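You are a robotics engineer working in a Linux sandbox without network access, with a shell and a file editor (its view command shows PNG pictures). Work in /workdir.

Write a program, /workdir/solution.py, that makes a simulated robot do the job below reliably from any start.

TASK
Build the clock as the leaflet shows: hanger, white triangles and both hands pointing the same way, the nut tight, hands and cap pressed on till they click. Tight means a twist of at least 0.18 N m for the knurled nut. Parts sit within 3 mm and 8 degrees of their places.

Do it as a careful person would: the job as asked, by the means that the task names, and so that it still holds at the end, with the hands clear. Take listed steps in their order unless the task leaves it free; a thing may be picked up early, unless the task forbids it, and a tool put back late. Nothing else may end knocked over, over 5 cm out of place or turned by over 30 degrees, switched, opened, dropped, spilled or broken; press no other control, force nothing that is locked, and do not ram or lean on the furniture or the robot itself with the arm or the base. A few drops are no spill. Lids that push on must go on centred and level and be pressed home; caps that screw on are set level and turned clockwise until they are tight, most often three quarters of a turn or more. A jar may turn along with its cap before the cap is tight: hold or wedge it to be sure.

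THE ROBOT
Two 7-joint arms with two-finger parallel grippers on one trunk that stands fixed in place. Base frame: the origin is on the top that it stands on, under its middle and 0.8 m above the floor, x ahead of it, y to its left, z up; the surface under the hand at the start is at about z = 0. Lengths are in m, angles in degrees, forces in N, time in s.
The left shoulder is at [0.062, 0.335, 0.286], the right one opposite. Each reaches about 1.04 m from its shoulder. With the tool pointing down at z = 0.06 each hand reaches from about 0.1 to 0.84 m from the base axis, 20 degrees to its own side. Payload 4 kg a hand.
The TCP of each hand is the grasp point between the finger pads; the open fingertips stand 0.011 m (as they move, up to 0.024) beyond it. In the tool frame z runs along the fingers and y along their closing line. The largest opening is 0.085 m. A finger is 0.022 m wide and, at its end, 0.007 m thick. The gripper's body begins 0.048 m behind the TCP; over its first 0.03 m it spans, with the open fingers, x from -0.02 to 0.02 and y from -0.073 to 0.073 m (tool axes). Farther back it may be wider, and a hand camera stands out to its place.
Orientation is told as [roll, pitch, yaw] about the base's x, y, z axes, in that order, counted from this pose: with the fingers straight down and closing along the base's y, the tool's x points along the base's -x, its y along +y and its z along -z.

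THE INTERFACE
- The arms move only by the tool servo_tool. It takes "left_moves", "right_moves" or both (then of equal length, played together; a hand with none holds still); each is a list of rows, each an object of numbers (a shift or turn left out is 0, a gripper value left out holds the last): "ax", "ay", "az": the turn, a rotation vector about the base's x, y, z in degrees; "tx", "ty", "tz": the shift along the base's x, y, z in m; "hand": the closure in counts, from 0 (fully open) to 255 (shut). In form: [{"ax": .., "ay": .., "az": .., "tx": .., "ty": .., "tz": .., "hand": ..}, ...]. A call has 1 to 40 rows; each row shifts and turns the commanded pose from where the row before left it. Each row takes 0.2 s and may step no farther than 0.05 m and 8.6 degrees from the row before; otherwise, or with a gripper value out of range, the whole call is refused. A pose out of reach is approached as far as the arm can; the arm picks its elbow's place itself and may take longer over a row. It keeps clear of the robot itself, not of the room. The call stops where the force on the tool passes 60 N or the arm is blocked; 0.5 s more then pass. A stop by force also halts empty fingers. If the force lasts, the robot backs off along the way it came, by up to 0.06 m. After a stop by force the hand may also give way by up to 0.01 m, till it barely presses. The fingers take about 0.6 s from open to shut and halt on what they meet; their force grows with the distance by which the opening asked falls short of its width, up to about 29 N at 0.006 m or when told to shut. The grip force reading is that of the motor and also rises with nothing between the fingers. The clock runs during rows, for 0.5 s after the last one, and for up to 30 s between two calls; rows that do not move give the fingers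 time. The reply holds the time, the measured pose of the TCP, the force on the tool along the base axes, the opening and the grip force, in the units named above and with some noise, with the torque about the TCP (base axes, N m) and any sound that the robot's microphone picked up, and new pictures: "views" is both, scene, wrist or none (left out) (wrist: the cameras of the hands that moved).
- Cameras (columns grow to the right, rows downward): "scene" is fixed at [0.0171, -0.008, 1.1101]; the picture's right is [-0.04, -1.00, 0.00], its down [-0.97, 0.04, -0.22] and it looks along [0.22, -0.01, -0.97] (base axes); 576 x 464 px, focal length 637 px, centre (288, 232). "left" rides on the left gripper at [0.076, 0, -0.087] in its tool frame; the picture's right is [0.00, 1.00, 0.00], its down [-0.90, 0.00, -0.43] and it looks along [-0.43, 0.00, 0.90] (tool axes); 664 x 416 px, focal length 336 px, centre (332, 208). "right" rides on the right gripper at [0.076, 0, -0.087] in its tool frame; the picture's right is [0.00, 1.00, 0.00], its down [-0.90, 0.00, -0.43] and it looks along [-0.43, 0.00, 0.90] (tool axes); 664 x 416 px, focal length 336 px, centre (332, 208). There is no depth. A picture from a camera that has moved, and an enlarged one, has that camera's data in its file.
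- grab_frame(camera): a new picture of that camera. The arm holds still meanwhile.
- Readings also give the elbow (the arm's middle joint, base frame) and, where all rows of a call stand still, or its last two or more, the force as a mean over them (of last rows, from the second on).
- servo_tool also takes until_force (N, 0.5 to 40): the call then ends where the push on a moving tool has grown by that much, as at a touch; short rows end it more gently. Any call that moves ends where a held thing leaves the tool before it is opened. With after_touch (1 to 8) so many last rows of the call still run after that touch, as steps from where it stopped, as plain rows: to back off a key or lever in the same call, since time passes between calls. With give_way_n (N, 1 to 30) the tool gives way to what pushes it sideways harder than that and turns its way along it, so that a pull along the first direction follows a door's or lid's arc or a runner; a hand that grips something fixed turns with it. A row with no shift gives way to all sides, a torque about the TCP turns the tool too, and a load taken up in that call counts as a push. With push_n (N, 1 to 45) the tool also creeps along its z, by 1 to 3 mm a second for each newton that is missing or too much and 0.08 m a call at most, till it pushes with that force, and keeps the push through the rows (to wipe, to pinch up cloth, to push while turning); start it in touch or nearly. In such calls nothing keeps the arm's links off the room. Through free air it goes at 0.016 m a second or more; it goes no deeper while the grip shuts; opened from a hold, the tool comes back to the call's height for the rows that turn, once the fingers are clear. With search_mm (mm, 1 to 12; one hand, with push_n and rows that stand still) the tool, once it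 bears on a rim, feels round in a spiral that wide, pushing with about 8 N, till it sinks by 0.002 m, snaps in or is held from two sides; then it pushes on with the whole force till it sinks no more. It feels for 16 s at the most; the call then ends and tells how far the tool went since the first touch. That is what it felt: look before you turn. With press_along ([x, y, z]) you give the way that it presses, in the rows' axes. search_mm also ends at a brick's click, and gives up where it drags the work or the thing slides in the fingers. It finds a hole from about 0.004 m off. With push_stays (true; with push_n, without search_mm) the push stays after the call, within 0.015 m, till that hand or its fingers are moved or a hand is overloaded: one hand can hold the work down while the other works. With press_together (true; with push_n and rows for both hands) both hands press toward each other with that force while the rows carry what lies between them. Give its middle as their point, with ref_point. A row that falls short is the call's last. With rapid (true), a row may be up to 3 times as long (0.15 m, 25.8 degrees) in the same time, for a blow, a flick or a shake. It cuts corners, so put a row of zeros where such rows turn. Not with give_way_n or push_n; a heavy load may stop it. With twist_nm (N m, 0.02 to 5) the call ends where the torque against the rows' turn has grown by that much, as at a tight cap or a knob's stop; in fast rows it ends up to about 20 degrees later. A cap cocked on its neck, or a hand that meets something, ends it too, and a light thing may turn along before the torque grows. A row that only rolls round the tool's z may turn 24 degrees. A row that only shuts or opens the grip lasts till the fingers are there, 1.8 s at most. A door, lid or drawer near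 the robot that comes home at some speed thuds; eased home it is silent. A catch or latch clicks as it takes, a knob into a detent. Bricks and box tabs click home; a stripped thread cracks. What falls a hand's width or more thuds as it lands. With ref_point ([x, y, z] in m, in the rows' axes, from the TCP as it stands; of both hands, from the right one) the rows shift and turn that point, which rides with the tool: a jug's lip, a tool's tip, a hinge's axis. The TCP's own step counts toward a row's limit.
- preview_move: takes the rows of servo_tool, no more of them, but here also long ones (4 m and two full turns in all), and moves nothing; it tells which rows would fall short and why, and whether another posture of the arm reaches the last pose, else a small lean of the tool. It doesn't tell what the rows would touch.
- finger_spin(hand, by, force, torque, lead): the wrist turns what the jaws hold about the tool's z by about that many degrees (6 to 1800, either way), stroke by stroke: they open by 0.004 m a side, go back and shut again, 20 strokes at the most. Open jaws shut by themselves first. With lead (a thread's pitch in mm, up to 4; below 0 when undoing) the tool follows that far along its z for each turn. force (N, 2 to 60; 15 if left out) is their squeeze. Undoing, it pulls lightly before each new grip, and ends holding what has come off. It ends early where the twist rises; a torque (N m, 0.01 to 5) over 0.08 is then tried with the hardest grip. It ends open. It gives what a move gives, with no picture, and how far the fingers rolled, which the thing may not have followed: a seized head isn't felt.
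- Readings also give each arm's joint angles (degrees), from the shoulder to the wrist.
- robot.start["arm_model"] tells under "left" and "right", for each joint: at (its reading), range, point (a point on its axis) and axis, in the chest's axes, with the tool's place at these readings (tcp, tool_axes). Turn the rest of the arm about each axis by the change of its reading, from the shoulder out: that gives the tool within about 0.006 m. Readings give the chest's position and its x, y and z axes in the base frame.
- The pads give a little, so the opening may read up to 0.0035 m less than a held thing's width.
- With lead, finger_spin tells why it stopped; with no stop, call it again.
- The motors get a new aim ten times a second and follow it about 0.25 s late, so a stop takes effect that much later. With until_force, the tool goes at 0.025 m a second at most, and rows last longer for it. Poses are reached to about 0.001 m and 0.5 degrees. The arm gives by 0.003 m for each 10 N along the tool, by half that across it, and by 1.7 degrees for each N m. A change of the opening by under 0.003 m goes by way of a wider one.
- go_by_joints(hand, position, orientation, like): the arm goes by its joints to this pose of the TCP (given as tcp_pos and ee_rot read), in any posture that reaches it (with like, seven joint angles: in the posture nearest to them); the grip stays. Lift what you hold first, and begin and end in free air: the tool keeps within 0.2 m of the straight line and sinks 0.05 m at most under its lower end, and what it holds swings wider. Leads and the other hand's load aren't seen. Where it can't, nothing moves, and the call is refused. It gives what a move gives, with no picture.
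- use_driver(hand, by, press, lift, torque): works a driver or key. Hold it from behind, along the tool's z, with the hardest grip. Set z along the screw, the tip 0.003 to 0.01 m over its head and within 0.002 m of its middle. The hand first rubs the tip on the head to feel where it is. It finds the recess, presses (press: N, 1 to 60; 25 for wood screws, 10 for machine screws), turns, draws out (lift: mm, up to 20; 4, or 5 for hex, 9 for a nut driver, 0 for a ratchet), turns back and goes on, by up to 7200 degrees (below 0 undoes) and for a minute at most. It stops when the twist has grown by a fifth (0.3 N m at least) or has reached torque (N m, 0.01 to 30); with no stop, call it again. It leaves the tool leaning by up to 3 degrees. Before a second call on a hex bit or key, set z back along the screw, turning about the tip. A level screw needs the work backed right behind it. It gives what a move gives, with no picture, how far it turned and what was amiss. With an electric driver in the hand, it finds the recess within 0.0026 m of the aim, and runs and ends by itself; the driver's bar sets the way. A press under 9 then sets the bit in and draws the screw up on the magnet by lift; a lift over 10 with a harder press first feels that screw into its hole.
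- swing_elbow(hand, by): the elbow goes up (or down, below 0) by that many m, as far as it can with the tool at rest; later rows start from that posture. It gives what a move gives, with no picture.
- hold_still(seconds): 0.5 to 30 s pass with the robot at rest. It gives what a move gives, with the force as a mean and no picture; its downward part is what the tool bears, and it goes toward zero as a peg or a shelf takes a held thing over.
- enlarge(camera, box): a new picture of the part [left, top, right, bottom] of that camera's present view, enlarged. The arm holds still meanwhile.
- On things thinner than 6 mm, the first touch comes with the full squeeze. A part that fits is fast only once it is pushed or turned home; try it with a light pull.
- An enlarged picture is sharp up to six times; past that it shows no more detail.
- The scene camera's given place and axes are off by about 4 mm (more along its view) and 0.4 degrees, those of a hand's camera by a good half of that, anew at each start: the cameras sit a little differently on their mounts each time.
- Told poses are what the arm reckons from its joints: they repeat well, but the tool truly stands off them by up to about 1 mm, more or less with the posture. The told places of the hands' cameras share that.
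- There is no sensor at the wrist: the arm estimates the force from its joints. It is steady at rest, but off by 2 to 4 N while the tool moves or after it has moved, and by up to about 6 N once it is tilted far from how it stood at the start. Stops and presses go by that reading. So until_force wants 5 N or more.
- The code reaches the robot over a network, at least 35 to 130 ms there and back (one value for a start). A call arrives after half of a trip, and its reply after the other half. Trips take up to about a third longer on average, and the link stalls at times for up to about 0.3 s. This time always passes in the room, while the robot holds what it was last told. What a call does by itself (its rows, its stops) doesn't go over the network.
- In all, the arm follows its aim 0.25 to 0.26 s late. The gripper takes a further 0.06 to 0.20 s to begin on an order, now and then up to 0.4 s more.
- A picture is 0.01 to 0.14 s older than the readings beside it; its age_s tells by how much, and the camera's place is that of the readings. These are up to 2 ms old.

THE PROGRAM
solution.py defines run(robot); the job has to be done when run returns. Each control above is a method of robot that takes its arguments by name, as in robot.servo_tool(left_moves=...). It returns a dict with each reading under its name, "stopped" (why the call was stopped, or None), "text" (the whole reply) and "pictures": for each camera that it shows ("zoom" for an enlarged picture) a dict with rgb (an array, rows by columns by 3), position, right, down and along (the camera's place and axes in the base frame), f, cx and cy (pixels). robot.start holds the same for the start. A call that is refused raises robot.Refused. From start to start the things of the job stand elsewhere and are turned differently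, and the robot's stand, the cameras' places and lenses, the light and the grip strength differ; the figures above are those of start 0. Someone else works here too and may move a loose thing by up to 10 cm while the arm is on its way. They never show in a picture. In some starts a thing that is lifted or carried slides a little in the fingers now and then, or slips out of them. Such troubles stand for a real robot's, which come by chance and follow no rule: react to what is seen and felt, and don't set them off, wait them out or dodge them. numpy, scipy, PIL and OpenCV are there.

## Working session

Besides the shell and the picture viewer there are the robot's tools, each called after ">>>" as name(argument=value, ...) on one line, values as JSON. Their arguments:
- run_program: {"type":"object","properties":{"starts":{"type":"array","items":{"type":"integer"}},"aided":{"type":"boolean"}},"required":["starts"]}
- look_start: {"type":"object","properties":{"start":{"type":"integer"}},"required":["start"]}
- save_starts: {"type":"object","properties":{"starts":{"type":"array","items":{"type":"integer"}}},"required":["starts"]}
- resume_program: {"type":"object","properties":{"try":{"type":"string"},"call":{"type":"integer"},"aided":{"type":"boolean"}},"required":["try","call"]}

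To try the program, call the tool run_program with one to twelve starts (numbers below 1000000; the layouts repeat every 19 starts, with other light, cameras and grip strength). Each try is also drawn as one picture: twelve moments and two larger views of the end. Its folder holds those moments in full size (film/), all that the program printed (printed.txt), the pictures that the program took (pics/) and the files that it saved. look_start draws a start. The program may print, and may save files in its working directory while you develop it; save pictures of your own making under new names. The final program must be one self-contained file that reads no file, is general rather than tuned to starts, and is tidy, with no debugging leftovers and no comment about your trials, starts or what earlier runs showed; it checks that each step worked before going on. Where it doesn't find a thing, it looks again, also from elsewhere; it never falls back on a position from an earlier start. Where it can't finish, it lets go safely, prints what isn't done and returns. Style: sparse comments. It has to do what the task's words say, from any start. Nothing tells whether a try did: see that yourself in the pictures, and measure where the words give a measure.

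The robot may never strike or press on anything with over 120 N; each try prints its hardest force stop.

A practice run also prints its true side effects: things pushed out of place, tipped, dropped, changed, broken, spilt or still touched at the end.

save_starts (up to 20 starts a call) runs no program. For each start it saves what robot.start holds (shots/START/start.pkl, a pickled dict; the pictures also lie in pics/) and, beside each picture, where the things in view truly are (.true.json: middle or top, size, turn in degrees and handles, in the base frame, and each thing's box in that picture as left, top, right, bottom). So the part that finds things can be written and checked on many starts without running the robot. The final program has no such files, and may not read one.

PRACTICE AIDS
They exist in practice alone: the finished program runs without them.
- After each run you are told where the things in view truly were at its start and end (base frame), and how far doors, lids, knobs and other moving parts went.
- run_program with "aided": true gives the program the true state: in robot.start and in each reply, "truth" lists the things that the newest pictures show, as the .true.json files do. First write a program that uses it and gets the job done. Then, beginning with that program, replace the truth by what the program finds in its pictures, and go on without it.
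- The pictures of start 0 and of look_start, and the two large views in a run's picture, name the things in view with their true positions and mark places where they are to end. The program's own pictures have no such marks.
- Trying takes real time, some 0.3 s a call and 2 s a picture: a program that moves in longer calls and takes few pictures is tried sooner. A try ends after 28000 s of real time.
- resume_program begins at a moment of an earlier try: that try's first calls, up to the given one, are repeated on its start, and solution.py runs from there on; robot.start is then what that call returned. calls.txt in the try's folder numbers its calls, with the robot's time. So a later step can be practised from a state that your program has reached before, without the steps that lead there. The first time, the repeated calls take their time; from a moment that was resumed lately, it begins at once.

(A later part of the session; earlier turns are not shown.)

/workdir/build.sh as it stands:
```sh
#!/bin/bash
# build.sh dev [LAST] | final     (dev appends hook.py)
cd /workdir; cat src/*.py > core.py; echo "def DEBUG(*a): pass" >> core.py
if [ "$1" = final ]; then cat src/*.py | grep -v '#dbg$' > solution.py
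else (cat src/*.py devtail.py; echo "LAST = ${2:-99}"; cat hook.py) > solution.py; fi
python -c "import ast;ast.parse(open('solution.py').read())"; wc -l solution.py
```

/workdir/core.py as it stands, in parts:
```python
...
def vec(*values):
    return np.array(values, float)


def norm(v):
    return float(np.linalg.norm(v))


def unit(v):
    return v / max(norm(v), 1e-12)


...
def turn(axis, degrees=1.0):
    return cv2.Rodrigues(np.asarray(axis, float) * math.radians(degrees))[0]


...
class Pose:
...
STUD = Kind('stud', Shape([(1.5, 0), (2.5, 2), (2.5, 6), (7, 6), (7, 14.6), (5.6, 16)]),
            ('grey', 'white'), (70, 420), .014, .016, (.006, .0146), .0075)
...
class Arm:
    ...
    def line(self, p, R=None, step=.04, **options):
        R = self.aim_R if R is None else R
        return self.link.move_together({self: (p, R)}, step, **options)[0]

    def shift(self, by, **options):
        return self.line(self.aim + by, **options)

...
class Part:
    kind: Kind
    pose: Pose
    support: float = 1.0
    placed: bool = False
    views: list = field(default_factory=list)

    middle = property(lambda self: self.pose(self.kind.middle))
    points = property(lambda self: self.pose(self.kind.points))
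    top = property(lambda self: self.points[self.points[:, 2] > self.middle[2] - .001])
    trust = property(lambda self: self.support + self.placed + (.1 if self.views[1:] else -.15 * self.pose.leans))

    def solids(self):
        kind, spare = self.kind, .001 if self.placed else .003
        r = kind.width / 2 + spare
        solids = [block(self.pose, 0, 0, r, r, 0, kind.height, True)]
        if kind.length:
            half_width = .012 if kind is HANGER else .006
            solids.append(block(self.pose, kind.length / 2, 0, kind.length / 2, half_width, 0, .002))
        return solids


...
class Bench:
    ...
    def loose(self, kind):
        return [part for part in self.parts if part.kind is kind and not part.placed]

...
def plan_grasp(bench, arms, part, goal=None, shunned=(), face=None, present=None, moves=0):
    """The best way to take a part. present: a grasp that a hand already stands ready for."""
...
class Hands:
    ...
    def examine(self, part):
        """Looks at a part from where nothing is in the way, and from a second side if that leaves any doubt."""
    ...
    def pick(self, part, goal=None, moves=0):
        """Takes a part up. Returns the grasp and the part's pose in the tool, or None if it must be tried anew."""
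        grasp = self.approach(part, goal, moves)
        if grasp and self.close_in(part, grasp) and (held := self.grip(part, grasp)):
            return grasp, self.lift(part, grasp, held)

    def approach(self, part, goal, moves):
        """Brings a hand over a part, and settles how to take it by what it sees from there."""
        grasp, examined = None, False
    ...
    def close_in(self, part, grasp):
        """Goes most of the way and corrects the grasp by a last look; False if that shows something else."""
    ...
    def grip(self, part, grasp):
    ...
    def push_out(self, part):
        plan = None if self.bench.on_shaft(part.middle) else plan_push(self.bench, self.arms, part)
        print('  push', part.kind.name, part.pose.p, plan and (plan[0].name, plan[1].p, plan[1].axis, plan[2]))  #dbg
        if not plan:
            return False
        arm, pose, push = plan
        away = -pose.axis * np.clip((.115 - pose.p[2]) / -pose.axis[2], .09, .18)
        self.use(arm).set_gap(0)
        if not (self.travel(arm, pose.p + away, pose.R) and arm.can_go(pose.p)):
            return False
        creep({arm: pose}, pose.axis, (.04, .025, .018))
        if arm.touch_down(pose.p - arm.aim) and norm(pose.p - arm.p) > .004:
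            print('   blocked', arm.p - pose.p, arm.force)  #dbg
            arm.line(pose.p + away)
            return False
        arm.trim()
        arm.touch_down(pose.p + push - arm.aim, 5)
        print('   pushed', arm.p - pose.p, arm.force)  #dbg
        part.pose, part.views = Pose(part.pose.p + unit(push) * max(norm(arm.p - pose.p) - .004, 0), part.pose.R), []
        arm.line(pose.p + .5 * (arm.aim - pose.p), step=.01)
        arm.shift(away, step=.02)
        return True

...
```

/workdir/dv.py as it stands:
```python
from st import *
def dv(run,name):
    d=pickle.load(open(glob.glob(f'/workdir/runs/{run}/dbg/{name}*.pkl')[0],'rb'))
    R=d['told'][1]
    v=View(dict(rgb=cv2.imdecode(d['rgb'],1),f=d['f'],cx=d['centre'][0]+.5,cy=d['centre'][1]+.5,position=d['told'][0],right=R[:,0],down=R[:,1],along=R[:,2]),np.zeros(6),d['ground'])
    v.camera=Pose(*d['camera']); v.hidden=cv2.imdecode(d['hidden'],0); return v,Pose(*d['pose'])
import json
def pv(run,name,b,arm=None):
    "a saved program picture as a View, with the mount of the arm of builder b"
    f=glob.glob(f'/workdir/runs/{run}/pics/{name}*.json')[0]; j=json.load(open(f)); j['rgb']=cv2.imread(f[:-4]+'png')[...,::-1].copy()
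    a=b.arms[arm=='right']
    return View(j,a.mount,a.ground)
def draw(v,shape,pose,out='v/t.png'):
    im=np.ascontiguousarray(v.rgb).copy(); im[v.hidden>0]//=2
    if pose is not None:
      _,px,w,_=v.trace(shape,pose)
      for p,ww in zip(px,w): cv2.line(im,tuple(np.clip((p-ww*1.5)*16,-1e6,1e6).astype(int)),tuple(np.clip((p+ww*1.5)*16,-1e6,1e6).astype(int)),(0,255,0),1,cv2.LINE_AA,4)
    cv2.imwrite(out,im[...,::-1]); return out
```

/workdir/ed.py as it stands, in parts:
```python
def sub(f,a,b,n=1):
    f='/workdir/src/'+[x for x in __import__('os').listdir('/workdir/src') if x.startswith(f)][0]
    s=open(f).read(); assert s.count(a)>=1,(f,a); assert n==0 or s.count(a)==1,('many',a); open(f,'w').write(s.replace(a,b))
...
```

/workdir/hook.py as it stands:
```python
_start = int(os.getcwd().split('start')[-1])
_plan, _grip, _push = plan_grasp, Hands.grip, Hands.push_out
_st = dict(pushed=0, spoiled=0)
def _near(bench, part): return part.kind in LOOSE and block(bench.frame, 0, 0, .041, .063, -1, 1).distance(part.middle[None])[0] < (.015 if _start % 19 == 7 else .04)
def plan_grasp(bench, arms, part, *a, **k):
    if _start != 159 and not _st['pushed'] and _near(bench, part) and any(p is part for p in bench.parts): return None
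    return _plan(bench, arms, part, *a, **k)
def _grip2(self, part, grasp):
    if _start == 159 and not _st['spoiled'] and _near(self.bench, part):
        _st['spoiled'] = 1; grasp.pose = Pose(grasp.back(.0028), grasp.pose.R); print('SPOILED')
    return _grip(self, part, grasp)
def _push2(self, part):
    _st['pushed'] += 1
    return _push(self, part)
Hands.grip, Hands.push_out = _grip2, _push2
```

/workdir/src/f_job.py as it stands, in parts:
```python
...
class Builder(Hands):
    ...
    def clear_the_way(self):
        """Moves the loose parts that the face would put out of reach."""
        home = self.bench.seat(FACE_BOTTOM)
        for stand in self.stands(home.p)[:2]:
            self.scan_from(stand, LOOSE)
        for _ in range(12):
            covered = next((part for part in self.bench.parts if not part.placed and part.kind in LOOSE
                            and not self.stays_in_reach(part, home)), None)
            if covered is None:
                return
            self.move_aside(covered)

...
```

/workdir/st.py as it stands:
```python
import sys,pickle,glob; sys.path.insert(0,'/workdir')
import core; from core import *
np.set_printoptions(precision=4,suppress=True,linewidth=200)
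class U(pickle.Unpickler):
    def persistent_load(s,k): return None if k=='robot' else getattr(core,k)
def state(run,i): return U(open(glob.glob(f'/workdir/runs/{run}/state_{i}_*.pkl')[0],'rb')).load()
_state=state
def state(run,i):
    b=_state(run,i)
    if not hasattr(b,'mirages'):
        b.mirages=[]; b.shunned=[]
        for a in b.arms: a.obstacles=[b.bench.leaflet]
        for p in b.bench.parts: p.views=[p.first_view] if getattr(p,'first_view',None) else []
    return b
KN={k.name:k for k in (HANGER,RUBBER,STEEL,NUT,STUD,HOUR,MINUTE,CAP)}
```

```bash
cd /workdir && python - <<'E'
from ed import *
sub('d_bench',"""    views: list = field(default_factory=list)

    middle""","""    views: list = field(default_factory=list)
    pushes: int = 0

    middle""")
sub('e_hands',"""        grasp = self.approach(part, goal, moves)
        if grasp and self.close_in(part, grasp) and (held := self.grip(part, grasp)):
""","""        grasp = self.approach(part, goal, moves)
        by_corners = grasp and grasp.width != part.kind.width and not part.kind.thin
        if by_corners and part.middle[2] < .03 and part.pushes < 2:
            part.pushes += 1 if self.push_out(part) else 2
        elif grasp and self.close_in(part, grasp) and (held := self.grip(part, grasp)):
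""")
sub('e_hands',"""        part.pose, part.views = Pose(part.pose.p + unit(push) * max(norm(arm.p - pose.p) - .004, 0), part.pose.R), []
        arm.line(pose.p + .5 * (arm.aim - pose.p), step=.01)
        arm.shift(away, step=.02)
""","""        part.pose, part.views = Pose(part.pose.p + .65 * norm(arm.p - pose.p) * unit(push), part.pose.R), []
        arm.line(pose.p + .5 * (arm.aim - pose.p), step=.01)
        arm.shift(away, step=.02)
        self.examine(part)
""")
sub('f_job',"for _ in range(12):\n            covered","for _ in range(16):\n            covered")
E
cat x_cap.py; cat runs/039*/printed.txt | tail -30; diff <(cat src_037/f_job.py) src/f_job.py
```

```text
import numpy as np, re
def run(robot):
    s = robot.start
    name = min(('left', 'right'), key=lambda n: s[n + '_tcp_pos'][2])
    def show(tag, r):
        print(tag, r['clock'], r[name + '_tcp_pos'], r[name + '_ee_rot'], 'F', r[name + '_ft_force'], r[name + '_finger_gap'], (r['stopped'] or '')[:60], re.findall(r'heard: ([^;\n]*)', r['text']))
        for t in r.get('truth', []):
            if re.search('cap', str(t.get('name'))): print('     ', t['centre'], t['tilt'], t['foot_top_z'])
    def go(tag, rows, **o):
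        r = robot.servo_tool(**{name + '_moves': rows}, **o); show(tag, r); return r
    show('start', s)
    z0 = s[name + '_tcp_pos'][2]; seat = z0 - .006
    depth, radius = .005, .0008
    turns = 5; t = np.linspace(0, 1, 31)
    r = radius * np.minimum(1, np.minimum(t, 1 - t) * turns * 2)
    path = np.c_[r * np.cos(2 * np.pi * turns * t), r * np.sin(2 * np.pi * turns * t), -depth * t]
    r = go('stir', [dict(zip(('tx', 'ty', 'tz'), map(float, d))) for d in np.diff(path, axis=0)], until_force=6)
    r = go('touch', [{'tz': -.0015}] * 2, until_force=6)
    z = r[name + '_tcp_pos'][2]; aim = z if r['stopped'] else z + .3 * (seat - .002 - z)
    level = min(z, seat)
    for d in (.0015, .003, .0045):
        by = level - d - aim; n = max(1, int(np.ceil(abs(by) / .001)))
        r = go(f'press {d}', [{'tz': by / n}] * n + [{}]); aim = level - d
    go('open', [{'hand': 190}])
    go('up', [{'tz': .006}] * 2 + [{}])
    go('up', [{'tz': .02}] * 2 + [{}])
    go('shut', [{'hand': 255}])
    go('down', [{'tz': -.02}, {'tz': -.017}, {}])
    for i in range(10): go('home', [{'tz': -.001}] * 2 + [{}])
    go('up', [{'tz': .002}] * 10 + [{}])
up 1140.8 [0.3354, -0.16, 0.1284] [-0.2, -0.7, -109.6] F [0.4, 0.1, -1.8] 0.0217  []
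      [0.336, -0.161, 0.105] 0 [0.099, 0.11]
up 1142.0 [0.3357, -0.1596, 0.1677] [-0.1, -0.7, -109.7] F [1.5, 0.6, -1.5] 0.0217  []
      [0.336, -0.161, 0.105] 0 [0.099, 0.11]
shut 1143.2 [0.3357, -0.1596, 0.1676] [-0.1, -0.7, -109.7] F [1.7, 0.7, -1.7] 0.0  []
      [0.336, -0.161, 0.105] 0 [0.099, 0.11]
down 1144.4 [0.3355, -0.1613, 0.1325] [0.0, -0.8, -109.7] F [-1.3, 0.8, 1.8] 0.0  ['snap']
      [0.336, -0.16, 0.103] 0 [0.098, 0.109]
home 1145.6 [0.3354, -0.1613, 0.1324] [0.1, -0.8, -109.7] F [-1.3, 1.8, 3.9] 0.0  []
      [0.335, -0.16, 0.103] 0 [0.098, 0.109]
home 1146.7 [0.3354, -0.1614, 0.1324] [0.1, -0.9, -109.7] F [-1.3, 2.8, 7.3] 0.0  []
      [0.336, -0.16, 0.103] 0 [0.098, 0.109]
home 1147.9 [0.3354, -0.1616, 0.1324] [0.1, -0.9, -109.7] F [-2.2, 4.3, 10.1] 0.0  []
      [0.336, -0.161, 0.103] 0 [0.098, 0.109]
home 1149.1 [0.3354, -0.1617, 0.1323] [0.1, -0.9, -109.7] F [-3.3, 5.2, 13.7] 0.0  []
      [0.336, -0.161, 0.103] 0 [0.098, 0.109]
home 1150.3 [0.3355, -0.1618, 0.1323] [0.2, -1.0, -109.7] F [-4.1, 3.4, 17.1] 0.0  []
      [0.336, -0.161, 0.103] 0 [0.098, 0.109]
home 1151.4 [0.3353, -0.1617, 0.1322] [0.2, -1.1, -109.7] F [-4.5, 4.6, 19.5] 0.0  []
      [0.336, -0.161, 0.103] 0 [0.098, 0.109]
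home 1152.6 [0.3353, -0.1617, 0.1322] [0.3, -1.1, -109.7] F [-5.8, 5.9, 22.6] 0.0  []
      [0.336, -0.161, 0.103] 0 [0.098, 0.109]
home 1153.8 [0.3353, -0.1618, 0.1321] [0.4, -1.0, -109.7] F [-4.9, 6.7, 26.1] 0.0  []
      [0.336, -0.161, 0.103] 0 [0.098, 0.109]
home 1155.0 [0.3353, -0.1618, 0.1321] [0.3, -1.1, -109.7] F [-6.6, 7.7, 29.3] 0.0  []
      [0.336, -0.161, 0.103] 0 [0.098, 0.109]
home 1156.1 [0.3353, -0.1618, 0.1321] [0.4, -1.0, -109.7] F [-4.9, 9.1, 31.5] 0.0  []
      [0.336, -0.161, 0.103] 0 [0.098, 0.109]
up 1158.9 [0.3354, -0.1613, 0.1324] [0.1, -1.0, -109.7] F [-0.7, -1.2, 2.2] 0.0  []
      [0.336, -0.161, 0.103] 0 [0.098, 0.109]
98c98
<         for _ in range(12):
---
>         for _ in range(16):
211c211
<                 if kind is not STUD:
---
>                 if kind not in (STUD, CAP):
217c217
<             if kind in CLICKING and (down or self.clicked(kind)):
---
>             if kind in (HOUR, MINUTE) and (down or self.clicked(kind)):
302c302
<         down = lift <= .004 * (kind in (STEEL, STUD))
---
>         down = lift <= .004 * (kind in (STEEL, STUD, CAP))
```

```bash
cd /workdir && for f in runs/03[356]*/log.txt; do awk '/DONE minute hand/{p=1} p&&/stir|insert|press|home|seated cap/{print FILENAME": "$0}' $f | head -4 | cut -c1-170; done | head -90; cat src/c_arm.py | sed -n '/def stir_down/,/^    def [a-z]*(/p'
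```

```text
runs/033_start116/log.txt:    stir from [-0.03 -0.08] to -4.1 F [-0.6  1.2  0.7] gap 0.0128
runs/033_start116/log.txt:    insert (0, 0) short 0.1 rise 0.0 off [ 0.37 -0.68] F [-0.1  2.3  4.9] gap 0.0128 []
runs/033_start116/log.txt:    press 0.0015 at -0.5 F [-0.2  1.4  5.8] []
runs/033_start116/log.txt:    press 0.003 at -1.2 F [-0.3  2.3  7.5] []
runs/035_start133/log.txt:    stir from [0.12 0.53] to -4.0 F [ 1.5 -0.9 -1.2] gap 0.0129
runs/035_start133/log.txt:    insert (0, 0) short 0.3 rise 0.0 off [ 0.42 -0.47] F [ 0.7 -0.6  3.1] gap 0.0129 []
runs/035_start133/log.txt:    press 0.0015 at 0.2 F [0.6 0.9 4.5] []
runs/035_start133/log.txt:    press 0.003 at 0.2 F [ 1.3 -0.8  5.2] []
runs/035_start134/log.txt:    stir from [0.37 0.  ] to -4.1 F [ 0.1 -0.8 -0.9] gap 0.0129
runs/035_start134/log.txt:    insert (0, 0) short 0.2 rise 0.0 off [-0.23  0.7 ] F [-1.5  0.  -0.6] gap 0.0129 []
runs/035_start134/log.txt:    press 0.0015 at 0.1 F [-0.6  1.6  3.9] []
runs/035_start134/log.txt:    press 0.003 at 0.0 F [-0.2 -0.5  5.8] []
runs/035_start136/log.txt:    stir from [-0.21  0.03] to -4.0 F [0.4 1.  4.2] gap 0.013
runs/035_start136/log.txt:    insert (0, 0) short 0.4 rise 0.0 off [-0.31 -0.67] F [-0.3  1.8  8.4] gap 0.013 []
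runs/035_start136/log.txt:    press 0.0015 at -0.2 F [-0.9  0.5  9.5] []
runs/035_start136/log.txt:    press 0.003 at -2.5 F [-0.8 -0.7  9.3] []
runs/035_start137/log.txt:    stir from [ 0.15 -0.18] to -4.6 F [0.1 1.1 0.7] gap 0.0127
runs/035_start137/log.txt:    insert (0, 0) short -0.2 rise 0.0 off [0.15 0.12] F [-0.3  3.2  2.6] gap 0.0127 []
runs/035_start137/log.txt:    press 0.0015 at -0.3 F [0.1 1.8 6.1] []
runs/035_start137/log.txt:    press 0.003 at -0.3 F [-1.1  1.4  8.8] []
runs/035_start139/log.txt:    stir from [-0.26 -0.34] to -4.0 F [0.1 1.2 0. ] gap 0.0124
runs/035_start139/log.txt:    insert (0, 0) short 0.0 rise 0.0 off [0.24 0.26] F [ 0.7 -0.2  0.6] gap 0.0124 []
runs/035_start139/log.txt:    press 0.0015 at -0.1 F [1.8 0.3 4.1] []
runs/035_start139/log.txt:    press 0.003 at -0.2 F [ 0.3 -0.8  6.4] []
runs/035_start140/log.txt:    stir from [-0.7   0.12] to -3.6 F [-0.2 -0.7 -1.9] gap 0.0127
runs/035_start140/log.txt:    insert (0, 0) short 0.4 rise 0.0 off [-0.5  -0.78] F [-0.7 -0.1 -0.8] gap 0.0127 []
runs/035_start140/log.txt:    press 0.0015 at 0.2 F [-1.8 -2.8  3.5] []
runs/035_start140/log.txt:    press 0.003 at 0.1 F [-1.8 -3.   5.6] []
runs/035_start141/log.txt:    stir from [-0.63  0.14] to -3.9 F [ 1.2 -0.6  0.6] gap 0.0128
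runs/035_start141/log.txt:    insert (0, 0) short 0.1 rise 0.0 off [-0.03 -0.56] F [0.7 1.1 4.3] gap 0.0128 []
runs/035_start141/log.txt:    press 0.0015 at 0.1 F [0.6 0.7 4.4] []
runs/035_start141/log.txt:    press 0.003 at -0.1 F [-0.2  0.6  7.2] []
runs/035_start142/log.txt:    stir from [-0.32 -0.06] to -4.5 F [1.5 0.5 1. ] gap 0.0127
runs/035_start142/log.txt:    insert (0, 0) short -0.2 rise 0.0 off [-0.22 -0.56] F [1.2 1.7 6.8] gap 0.0127 []
runs/035_start142/log.txt:    press 0.0015 at 0.1 F [1.  1.8 9. ] []
runs/035_start142/log.txt:    press 0.003 at 0.1 F [ 1.2  1.6 10.3] []
runs/035_start143/log.txt:    stir from [0.36 0.12] to -3.8 F [-0.9 -1.1  2.3] gap 0.0129
runs/035_start143/log.txt:    insert (0, 0) short 0.6 rise 0.0 off [-0.14 -0.98] F [-0.9 -0.4  1.5] gap 0.0129 []
runs/035_start143/log.txt:    press 0.0015 at 0.4 F [-2.5 -2.6  5.6] []
runs/035_start143/log.txt:    press 0.003 at 0.3 F [-3.  -3.3  7.8] []
runs/035_start144/log.txt:    stir from [0.39 0.22] to -3.8 F [ 1.9 -1.1 -0.6] gap 0.0125
runs/035_start144/log.txt:    insert (0, 0) short 0.5 rise 0.0 off [-0.11 -0.38] F [ 1.  -0.1  3.4] gap 0.0125 []
runs/035_start144/log.txt:    press 0.0015 at 0.4 F [0.5 0.9 5.6] []
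runs/035_start144/log.txt:    press 0.003 at 0.2 F [-1.4  2.1  9. ] []
runs/036_start145/log.txt:    stir from [ 0.37 -0.64] to -4.3 F [-3.   0.5  1.4] gap 0.0128 corner 1.7 True
runs/036_start145/log.txt:    insert (0, 0) short 0.2 rise 0.0 off [-0.23 -0.04] F [-2.4  0.8  1.3] gap 0.0128 []
runs/036_start145/log.txt:    press 0.0015 at -0.0 F [-2.6  0.2  4.2] []
runs/036_start145/log.txt:    press 0.003 at -0.1 F [-5.1 -0.3  7. ] []
runs/036_start146/log.txt:    stir from [-0.26 -0.15] to -4.0 F [-1.7  1.   2.9] gap 0.0128 corner 1.4 True
runs/036_start146/log.txt:    insert (0, 0) short 0.5 rise 0.0 off [0.04 0.95] F [-0.6  0.8  2.1] gap 0.0128 []
runs/036_start146/log.txt:    press 0.0015 at 0.4 F [0.4 1.2 5.4] []
runs/036_start146/log.txt:    press 0.003 at 0.2 F [-0.2  1.   9.5] []
runs/036_start147/log.txt:    stir from [0.19 0.31] to -4.1 F [ 0.2 -2.8  0. ] gap 0.0127 corner 1.8 True
runs/036_start147/log.txt:    insert (0, 0) short 0.1 rise 0.0 off [-0.21 -0.79] F [ 0.4 -1.4 -0.6] gap 0.0124 []
runs/036_start147/log.txt:    press 0.0015 at 0.0 F [ 0.4 -3.3  4.1] []
runs/036_start147/log.txt:    press 0.003 at -0.1 F [ 0.  -2.1  5.4] []
runs/036_start148/log.txt:    stir from [-0.38  0.33] to -4.2 F [-0.1  1.1 -0.4] gap 0.0128 corner 1.2 True
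runs/036_start148/log.txt:    insert (0, 0) short 0.1 rise 0.0 off [-0.08  0.23] F [-1.5 -0.4  4.1] gap 0.0128 []
runs/036_start148/log.txt:    press 0.0015 at -0.5 F [-1.4  0.3  4.8] []
runs/036_start148/log.txt:    press 0.003 at -0.7 F [-0.6 -0.1  7. ] []
runs/036_start149/log.txt:    stir from [-0.95  0.15] to -4.0 F [-1.1  1.1 -0.5] gap 0.0129 corner 0.5 True
runs/036_start149/log.txt:    insert (0, 0) short 0.5 rise 0.0 off [-0.15  0.15] F [ 0.  -0.3  0.5] gap 0.0129 []
runs/036_start149/log.txt:    press 0.0015 at 0.4 F [ 0.3 -0.5  4.1] []
runs/036_start149/log.txt:    press 0.003 at 0.3 F [-0.3 -1.4  6.3] []
runs/036_start150/log.txt:    stir from [-0.58  0.4 ] to -4.4 F [ 0.2 -1.3  1.8] gap 0.0128 corner 2.9 True
runs/036_start150/log.txt:    insert (0, 0) short -1.2 rise 0.0 off [ 0.12 -0.3 ] F [ 0.6 -1.8  5.1] gap 0.0128 []
runs/036_start150/log.txt:    press 0.0015 at -1.2 F [ 0.2 -2.   6.8] []
runs/036_start150/log.txt:    press 0.003 at -1.3 F [-0.7 -2.8  9.1] []
runs/036_start151/log.txt:    stir from [0.21 0.54] to -4.0 F [-0.5  1.6  0.7] gap 0.0124 corner 1.3 True
runs/036_start151/log.txt:    insert (0, 0) short 0.4 rise 0.0 off [0.21 1.04] F [-0.4  0.7  0.3] gap 0.0124 []
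runs/036_start151/log.txt:    press 0.0015 at 0.2 F [-1.3  1.4  4. ] []
runs/036_start151/log.txt:    press 0.003 at 0.1 F [-0.4  1.2  6.2] []
runs/036_start152/log.txt:    stir from [-0.62 -0.  ] to -4.0 F [ 0.3  0.  -0.5] gap 0.0128 corner 2.4 True
runs/036_start152/log.txt:    insert (0, 0) short 0.3 rise 0.0 off [-0.12 -0.4 ] F [0.  1.3 4.4] gap 0.0128 []
runs/036_start152/log.txt:    press 0.0015 at -0.1 F [-0.4  2.4  6.5] []
runs/036_start152/log.txt:    press 0.003 at -0.1 F [-1.   1.3  8.1] []
runs/036_start153/log.txt:    stir from [0.45 0.01] to -4.3 F [2.2 1.3 0.3] gap 0.013 corner 2.1 True
runs/036_start153/log.txt:    insert (0, 0) short -0.9 rise 0.0 off [0.15 0.81] F [1.4 1.7 4.8] gap 0.013 []
runs/036_start153/log.txt:    press 0.0015 at -0.9 F [1.2 1.2 6.9] []
runs/036_start153/log.txt:    press 0.003 at -2.0 F [-0.2  1.9 10.3] ['snap']
runs/036_start154/log.txt:    stir from [0.32 0.09] to -4.4 F [ 1.1  0.6 -0.4] gap 0.0127 corner 1.8 True
runs/036_start154/log.txt:    insert (0, 0) short -0.2 rise 0.0 off [ 0.02 -0.51] F [0.3 1.8 4.3] gap 0.0127 []
runs/036_start154/log.txt:    press 0.0015 at -0.7 F [0.4 2.3 5.2] []
runs/036_start154/log.txt:    press 0.003 at -1.8 F [-0.1  1.4  5.1] []
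runs/036_start155/log.txt:    stir from [-0.08  0.06] to -3.3 F [-0.6  1.4  4.6] gap 0.0127 corner 0.8 True
runs/036_start155/log.txt:    insert (0, 0) short 1.2 rise 0.0 off [-0.18 -0.04] F [-0.8  1.5  4. ] gap 0.0127 []
runs/036_start155/log.txt:    press 0.0015 at 1.0 F [-1.5  3.1  8.4] []
runs/036_start155/log.txt:    press 0.003 at 1.1 F [-1.9  3.6  9.7] []
    def stir_down(self, depth, radius, force=6):
        """Sinks slowly while circling, so that a part resting on a rim finds its way in; False if it was held up."""
        turns = max(2, round(depth / .001))
        t = np.linspace(0, 1, min(6 * turns, 39) + 1)
        r = radius * np.minimum(1, np.minimum(t, 1 - t) * turns * 2)
        path = np.c_[r * np.cos(2 * np.pi * turns * t), r * np.sin(2 * np.pi * turns * t), -depth * t]
        rows = [row(shift) for shift in np.diff(path, axis=0)]
        stopped = self.link.call('servo_tool', until_force=force, **{self.name + '_moves': rows})['stopped']
        self.aim = self.p if stopped else self.aim - depth * Z
        return not stopped

    def look(self, at=None, span=.06):
```

```bash
cd /workdir && ./build.sh dev 4 && cat > t_mock.py <<'E'
from dv import *
import core, time, types
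b=state('040_start140',3)
st=min(b.bench.loose(STUD),key=lambda p:norm(p.middle-vec(.339,.111,.017)))
b.bench.parts=[p for p in b.bench.parts if p is st or norm(p.middle-st.middle)>.12 or p.placed]
st.pose=Pose(vec(.3592,.1092,.0158),turn(Z,10)@turn(Y,90))
b.approach=lambda part,goal,moves: plan_grasp(b.bench,b.arms,part)
b.travel=lambda arm,p,R: (setattr(arm,'aim',p), True)[1]
b.use=lambda arm: arm
b.examine=lambda part: print('examine',part.pose.p)
b.close_in=lambda *a: print('close in')
A=type(b.arms[0])
A.set_gap=lambda s,g: None
A.can_go=lambda s,*a: True
A.trim=lambda s: None
A.line=lambda s,p,*a,**k: (setattr(s,'aim',p),True)[1]
A.shift=lambda s,d,*a,**k: s.line(s.aim+d)
A.touch_down=lambda s,d,*a,**k: s.shift(d) and False
A.p=property(lambda s:s.aim)
core.creep=lambda poses,*a,**k: True
for i in range(3): print(b.pick(st), st.pushes)
E
python t_mock.py
```

```text
2487 solution.py
  push stud [0.3592 0.1092 0.0158] ('right', array([0.334 , 0.1262, 0.0345]), array([ 0.4331, -0.2499, -0.866 ]), array([ 0.025,  0.   , -0.   ]))
   pushed [0.025 0.    0.   ] [ 1.   1.6 -2.4]
examine [0.3754 0.1092 0.0158]
None 1
close in
None 1
close in
None 1
```

```bash
cd /workdir && : > hook.py && ./build.sh final && python lint.py solution.py; cp solution.py final_041.py; rm -rf src_041; cp -r src src_041; grep -n "print(" solution.py
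```

```text
2371 solution.py
undefined set()
unused {'run'} set()
self attrs unknown set()
long []
1716:        print(f'the {kind.name} slipped out of the {arm.name} hand')
2078:                print(f'the {kind.name} is pressed home, but no click was heard')
2329:                print(f'the nut is tight at about {twist} N m')
2368:            print(f'{failure}; not done:', ', '.join(name for name, _ in steps[done:]))
2370:        print('done:', name)
```

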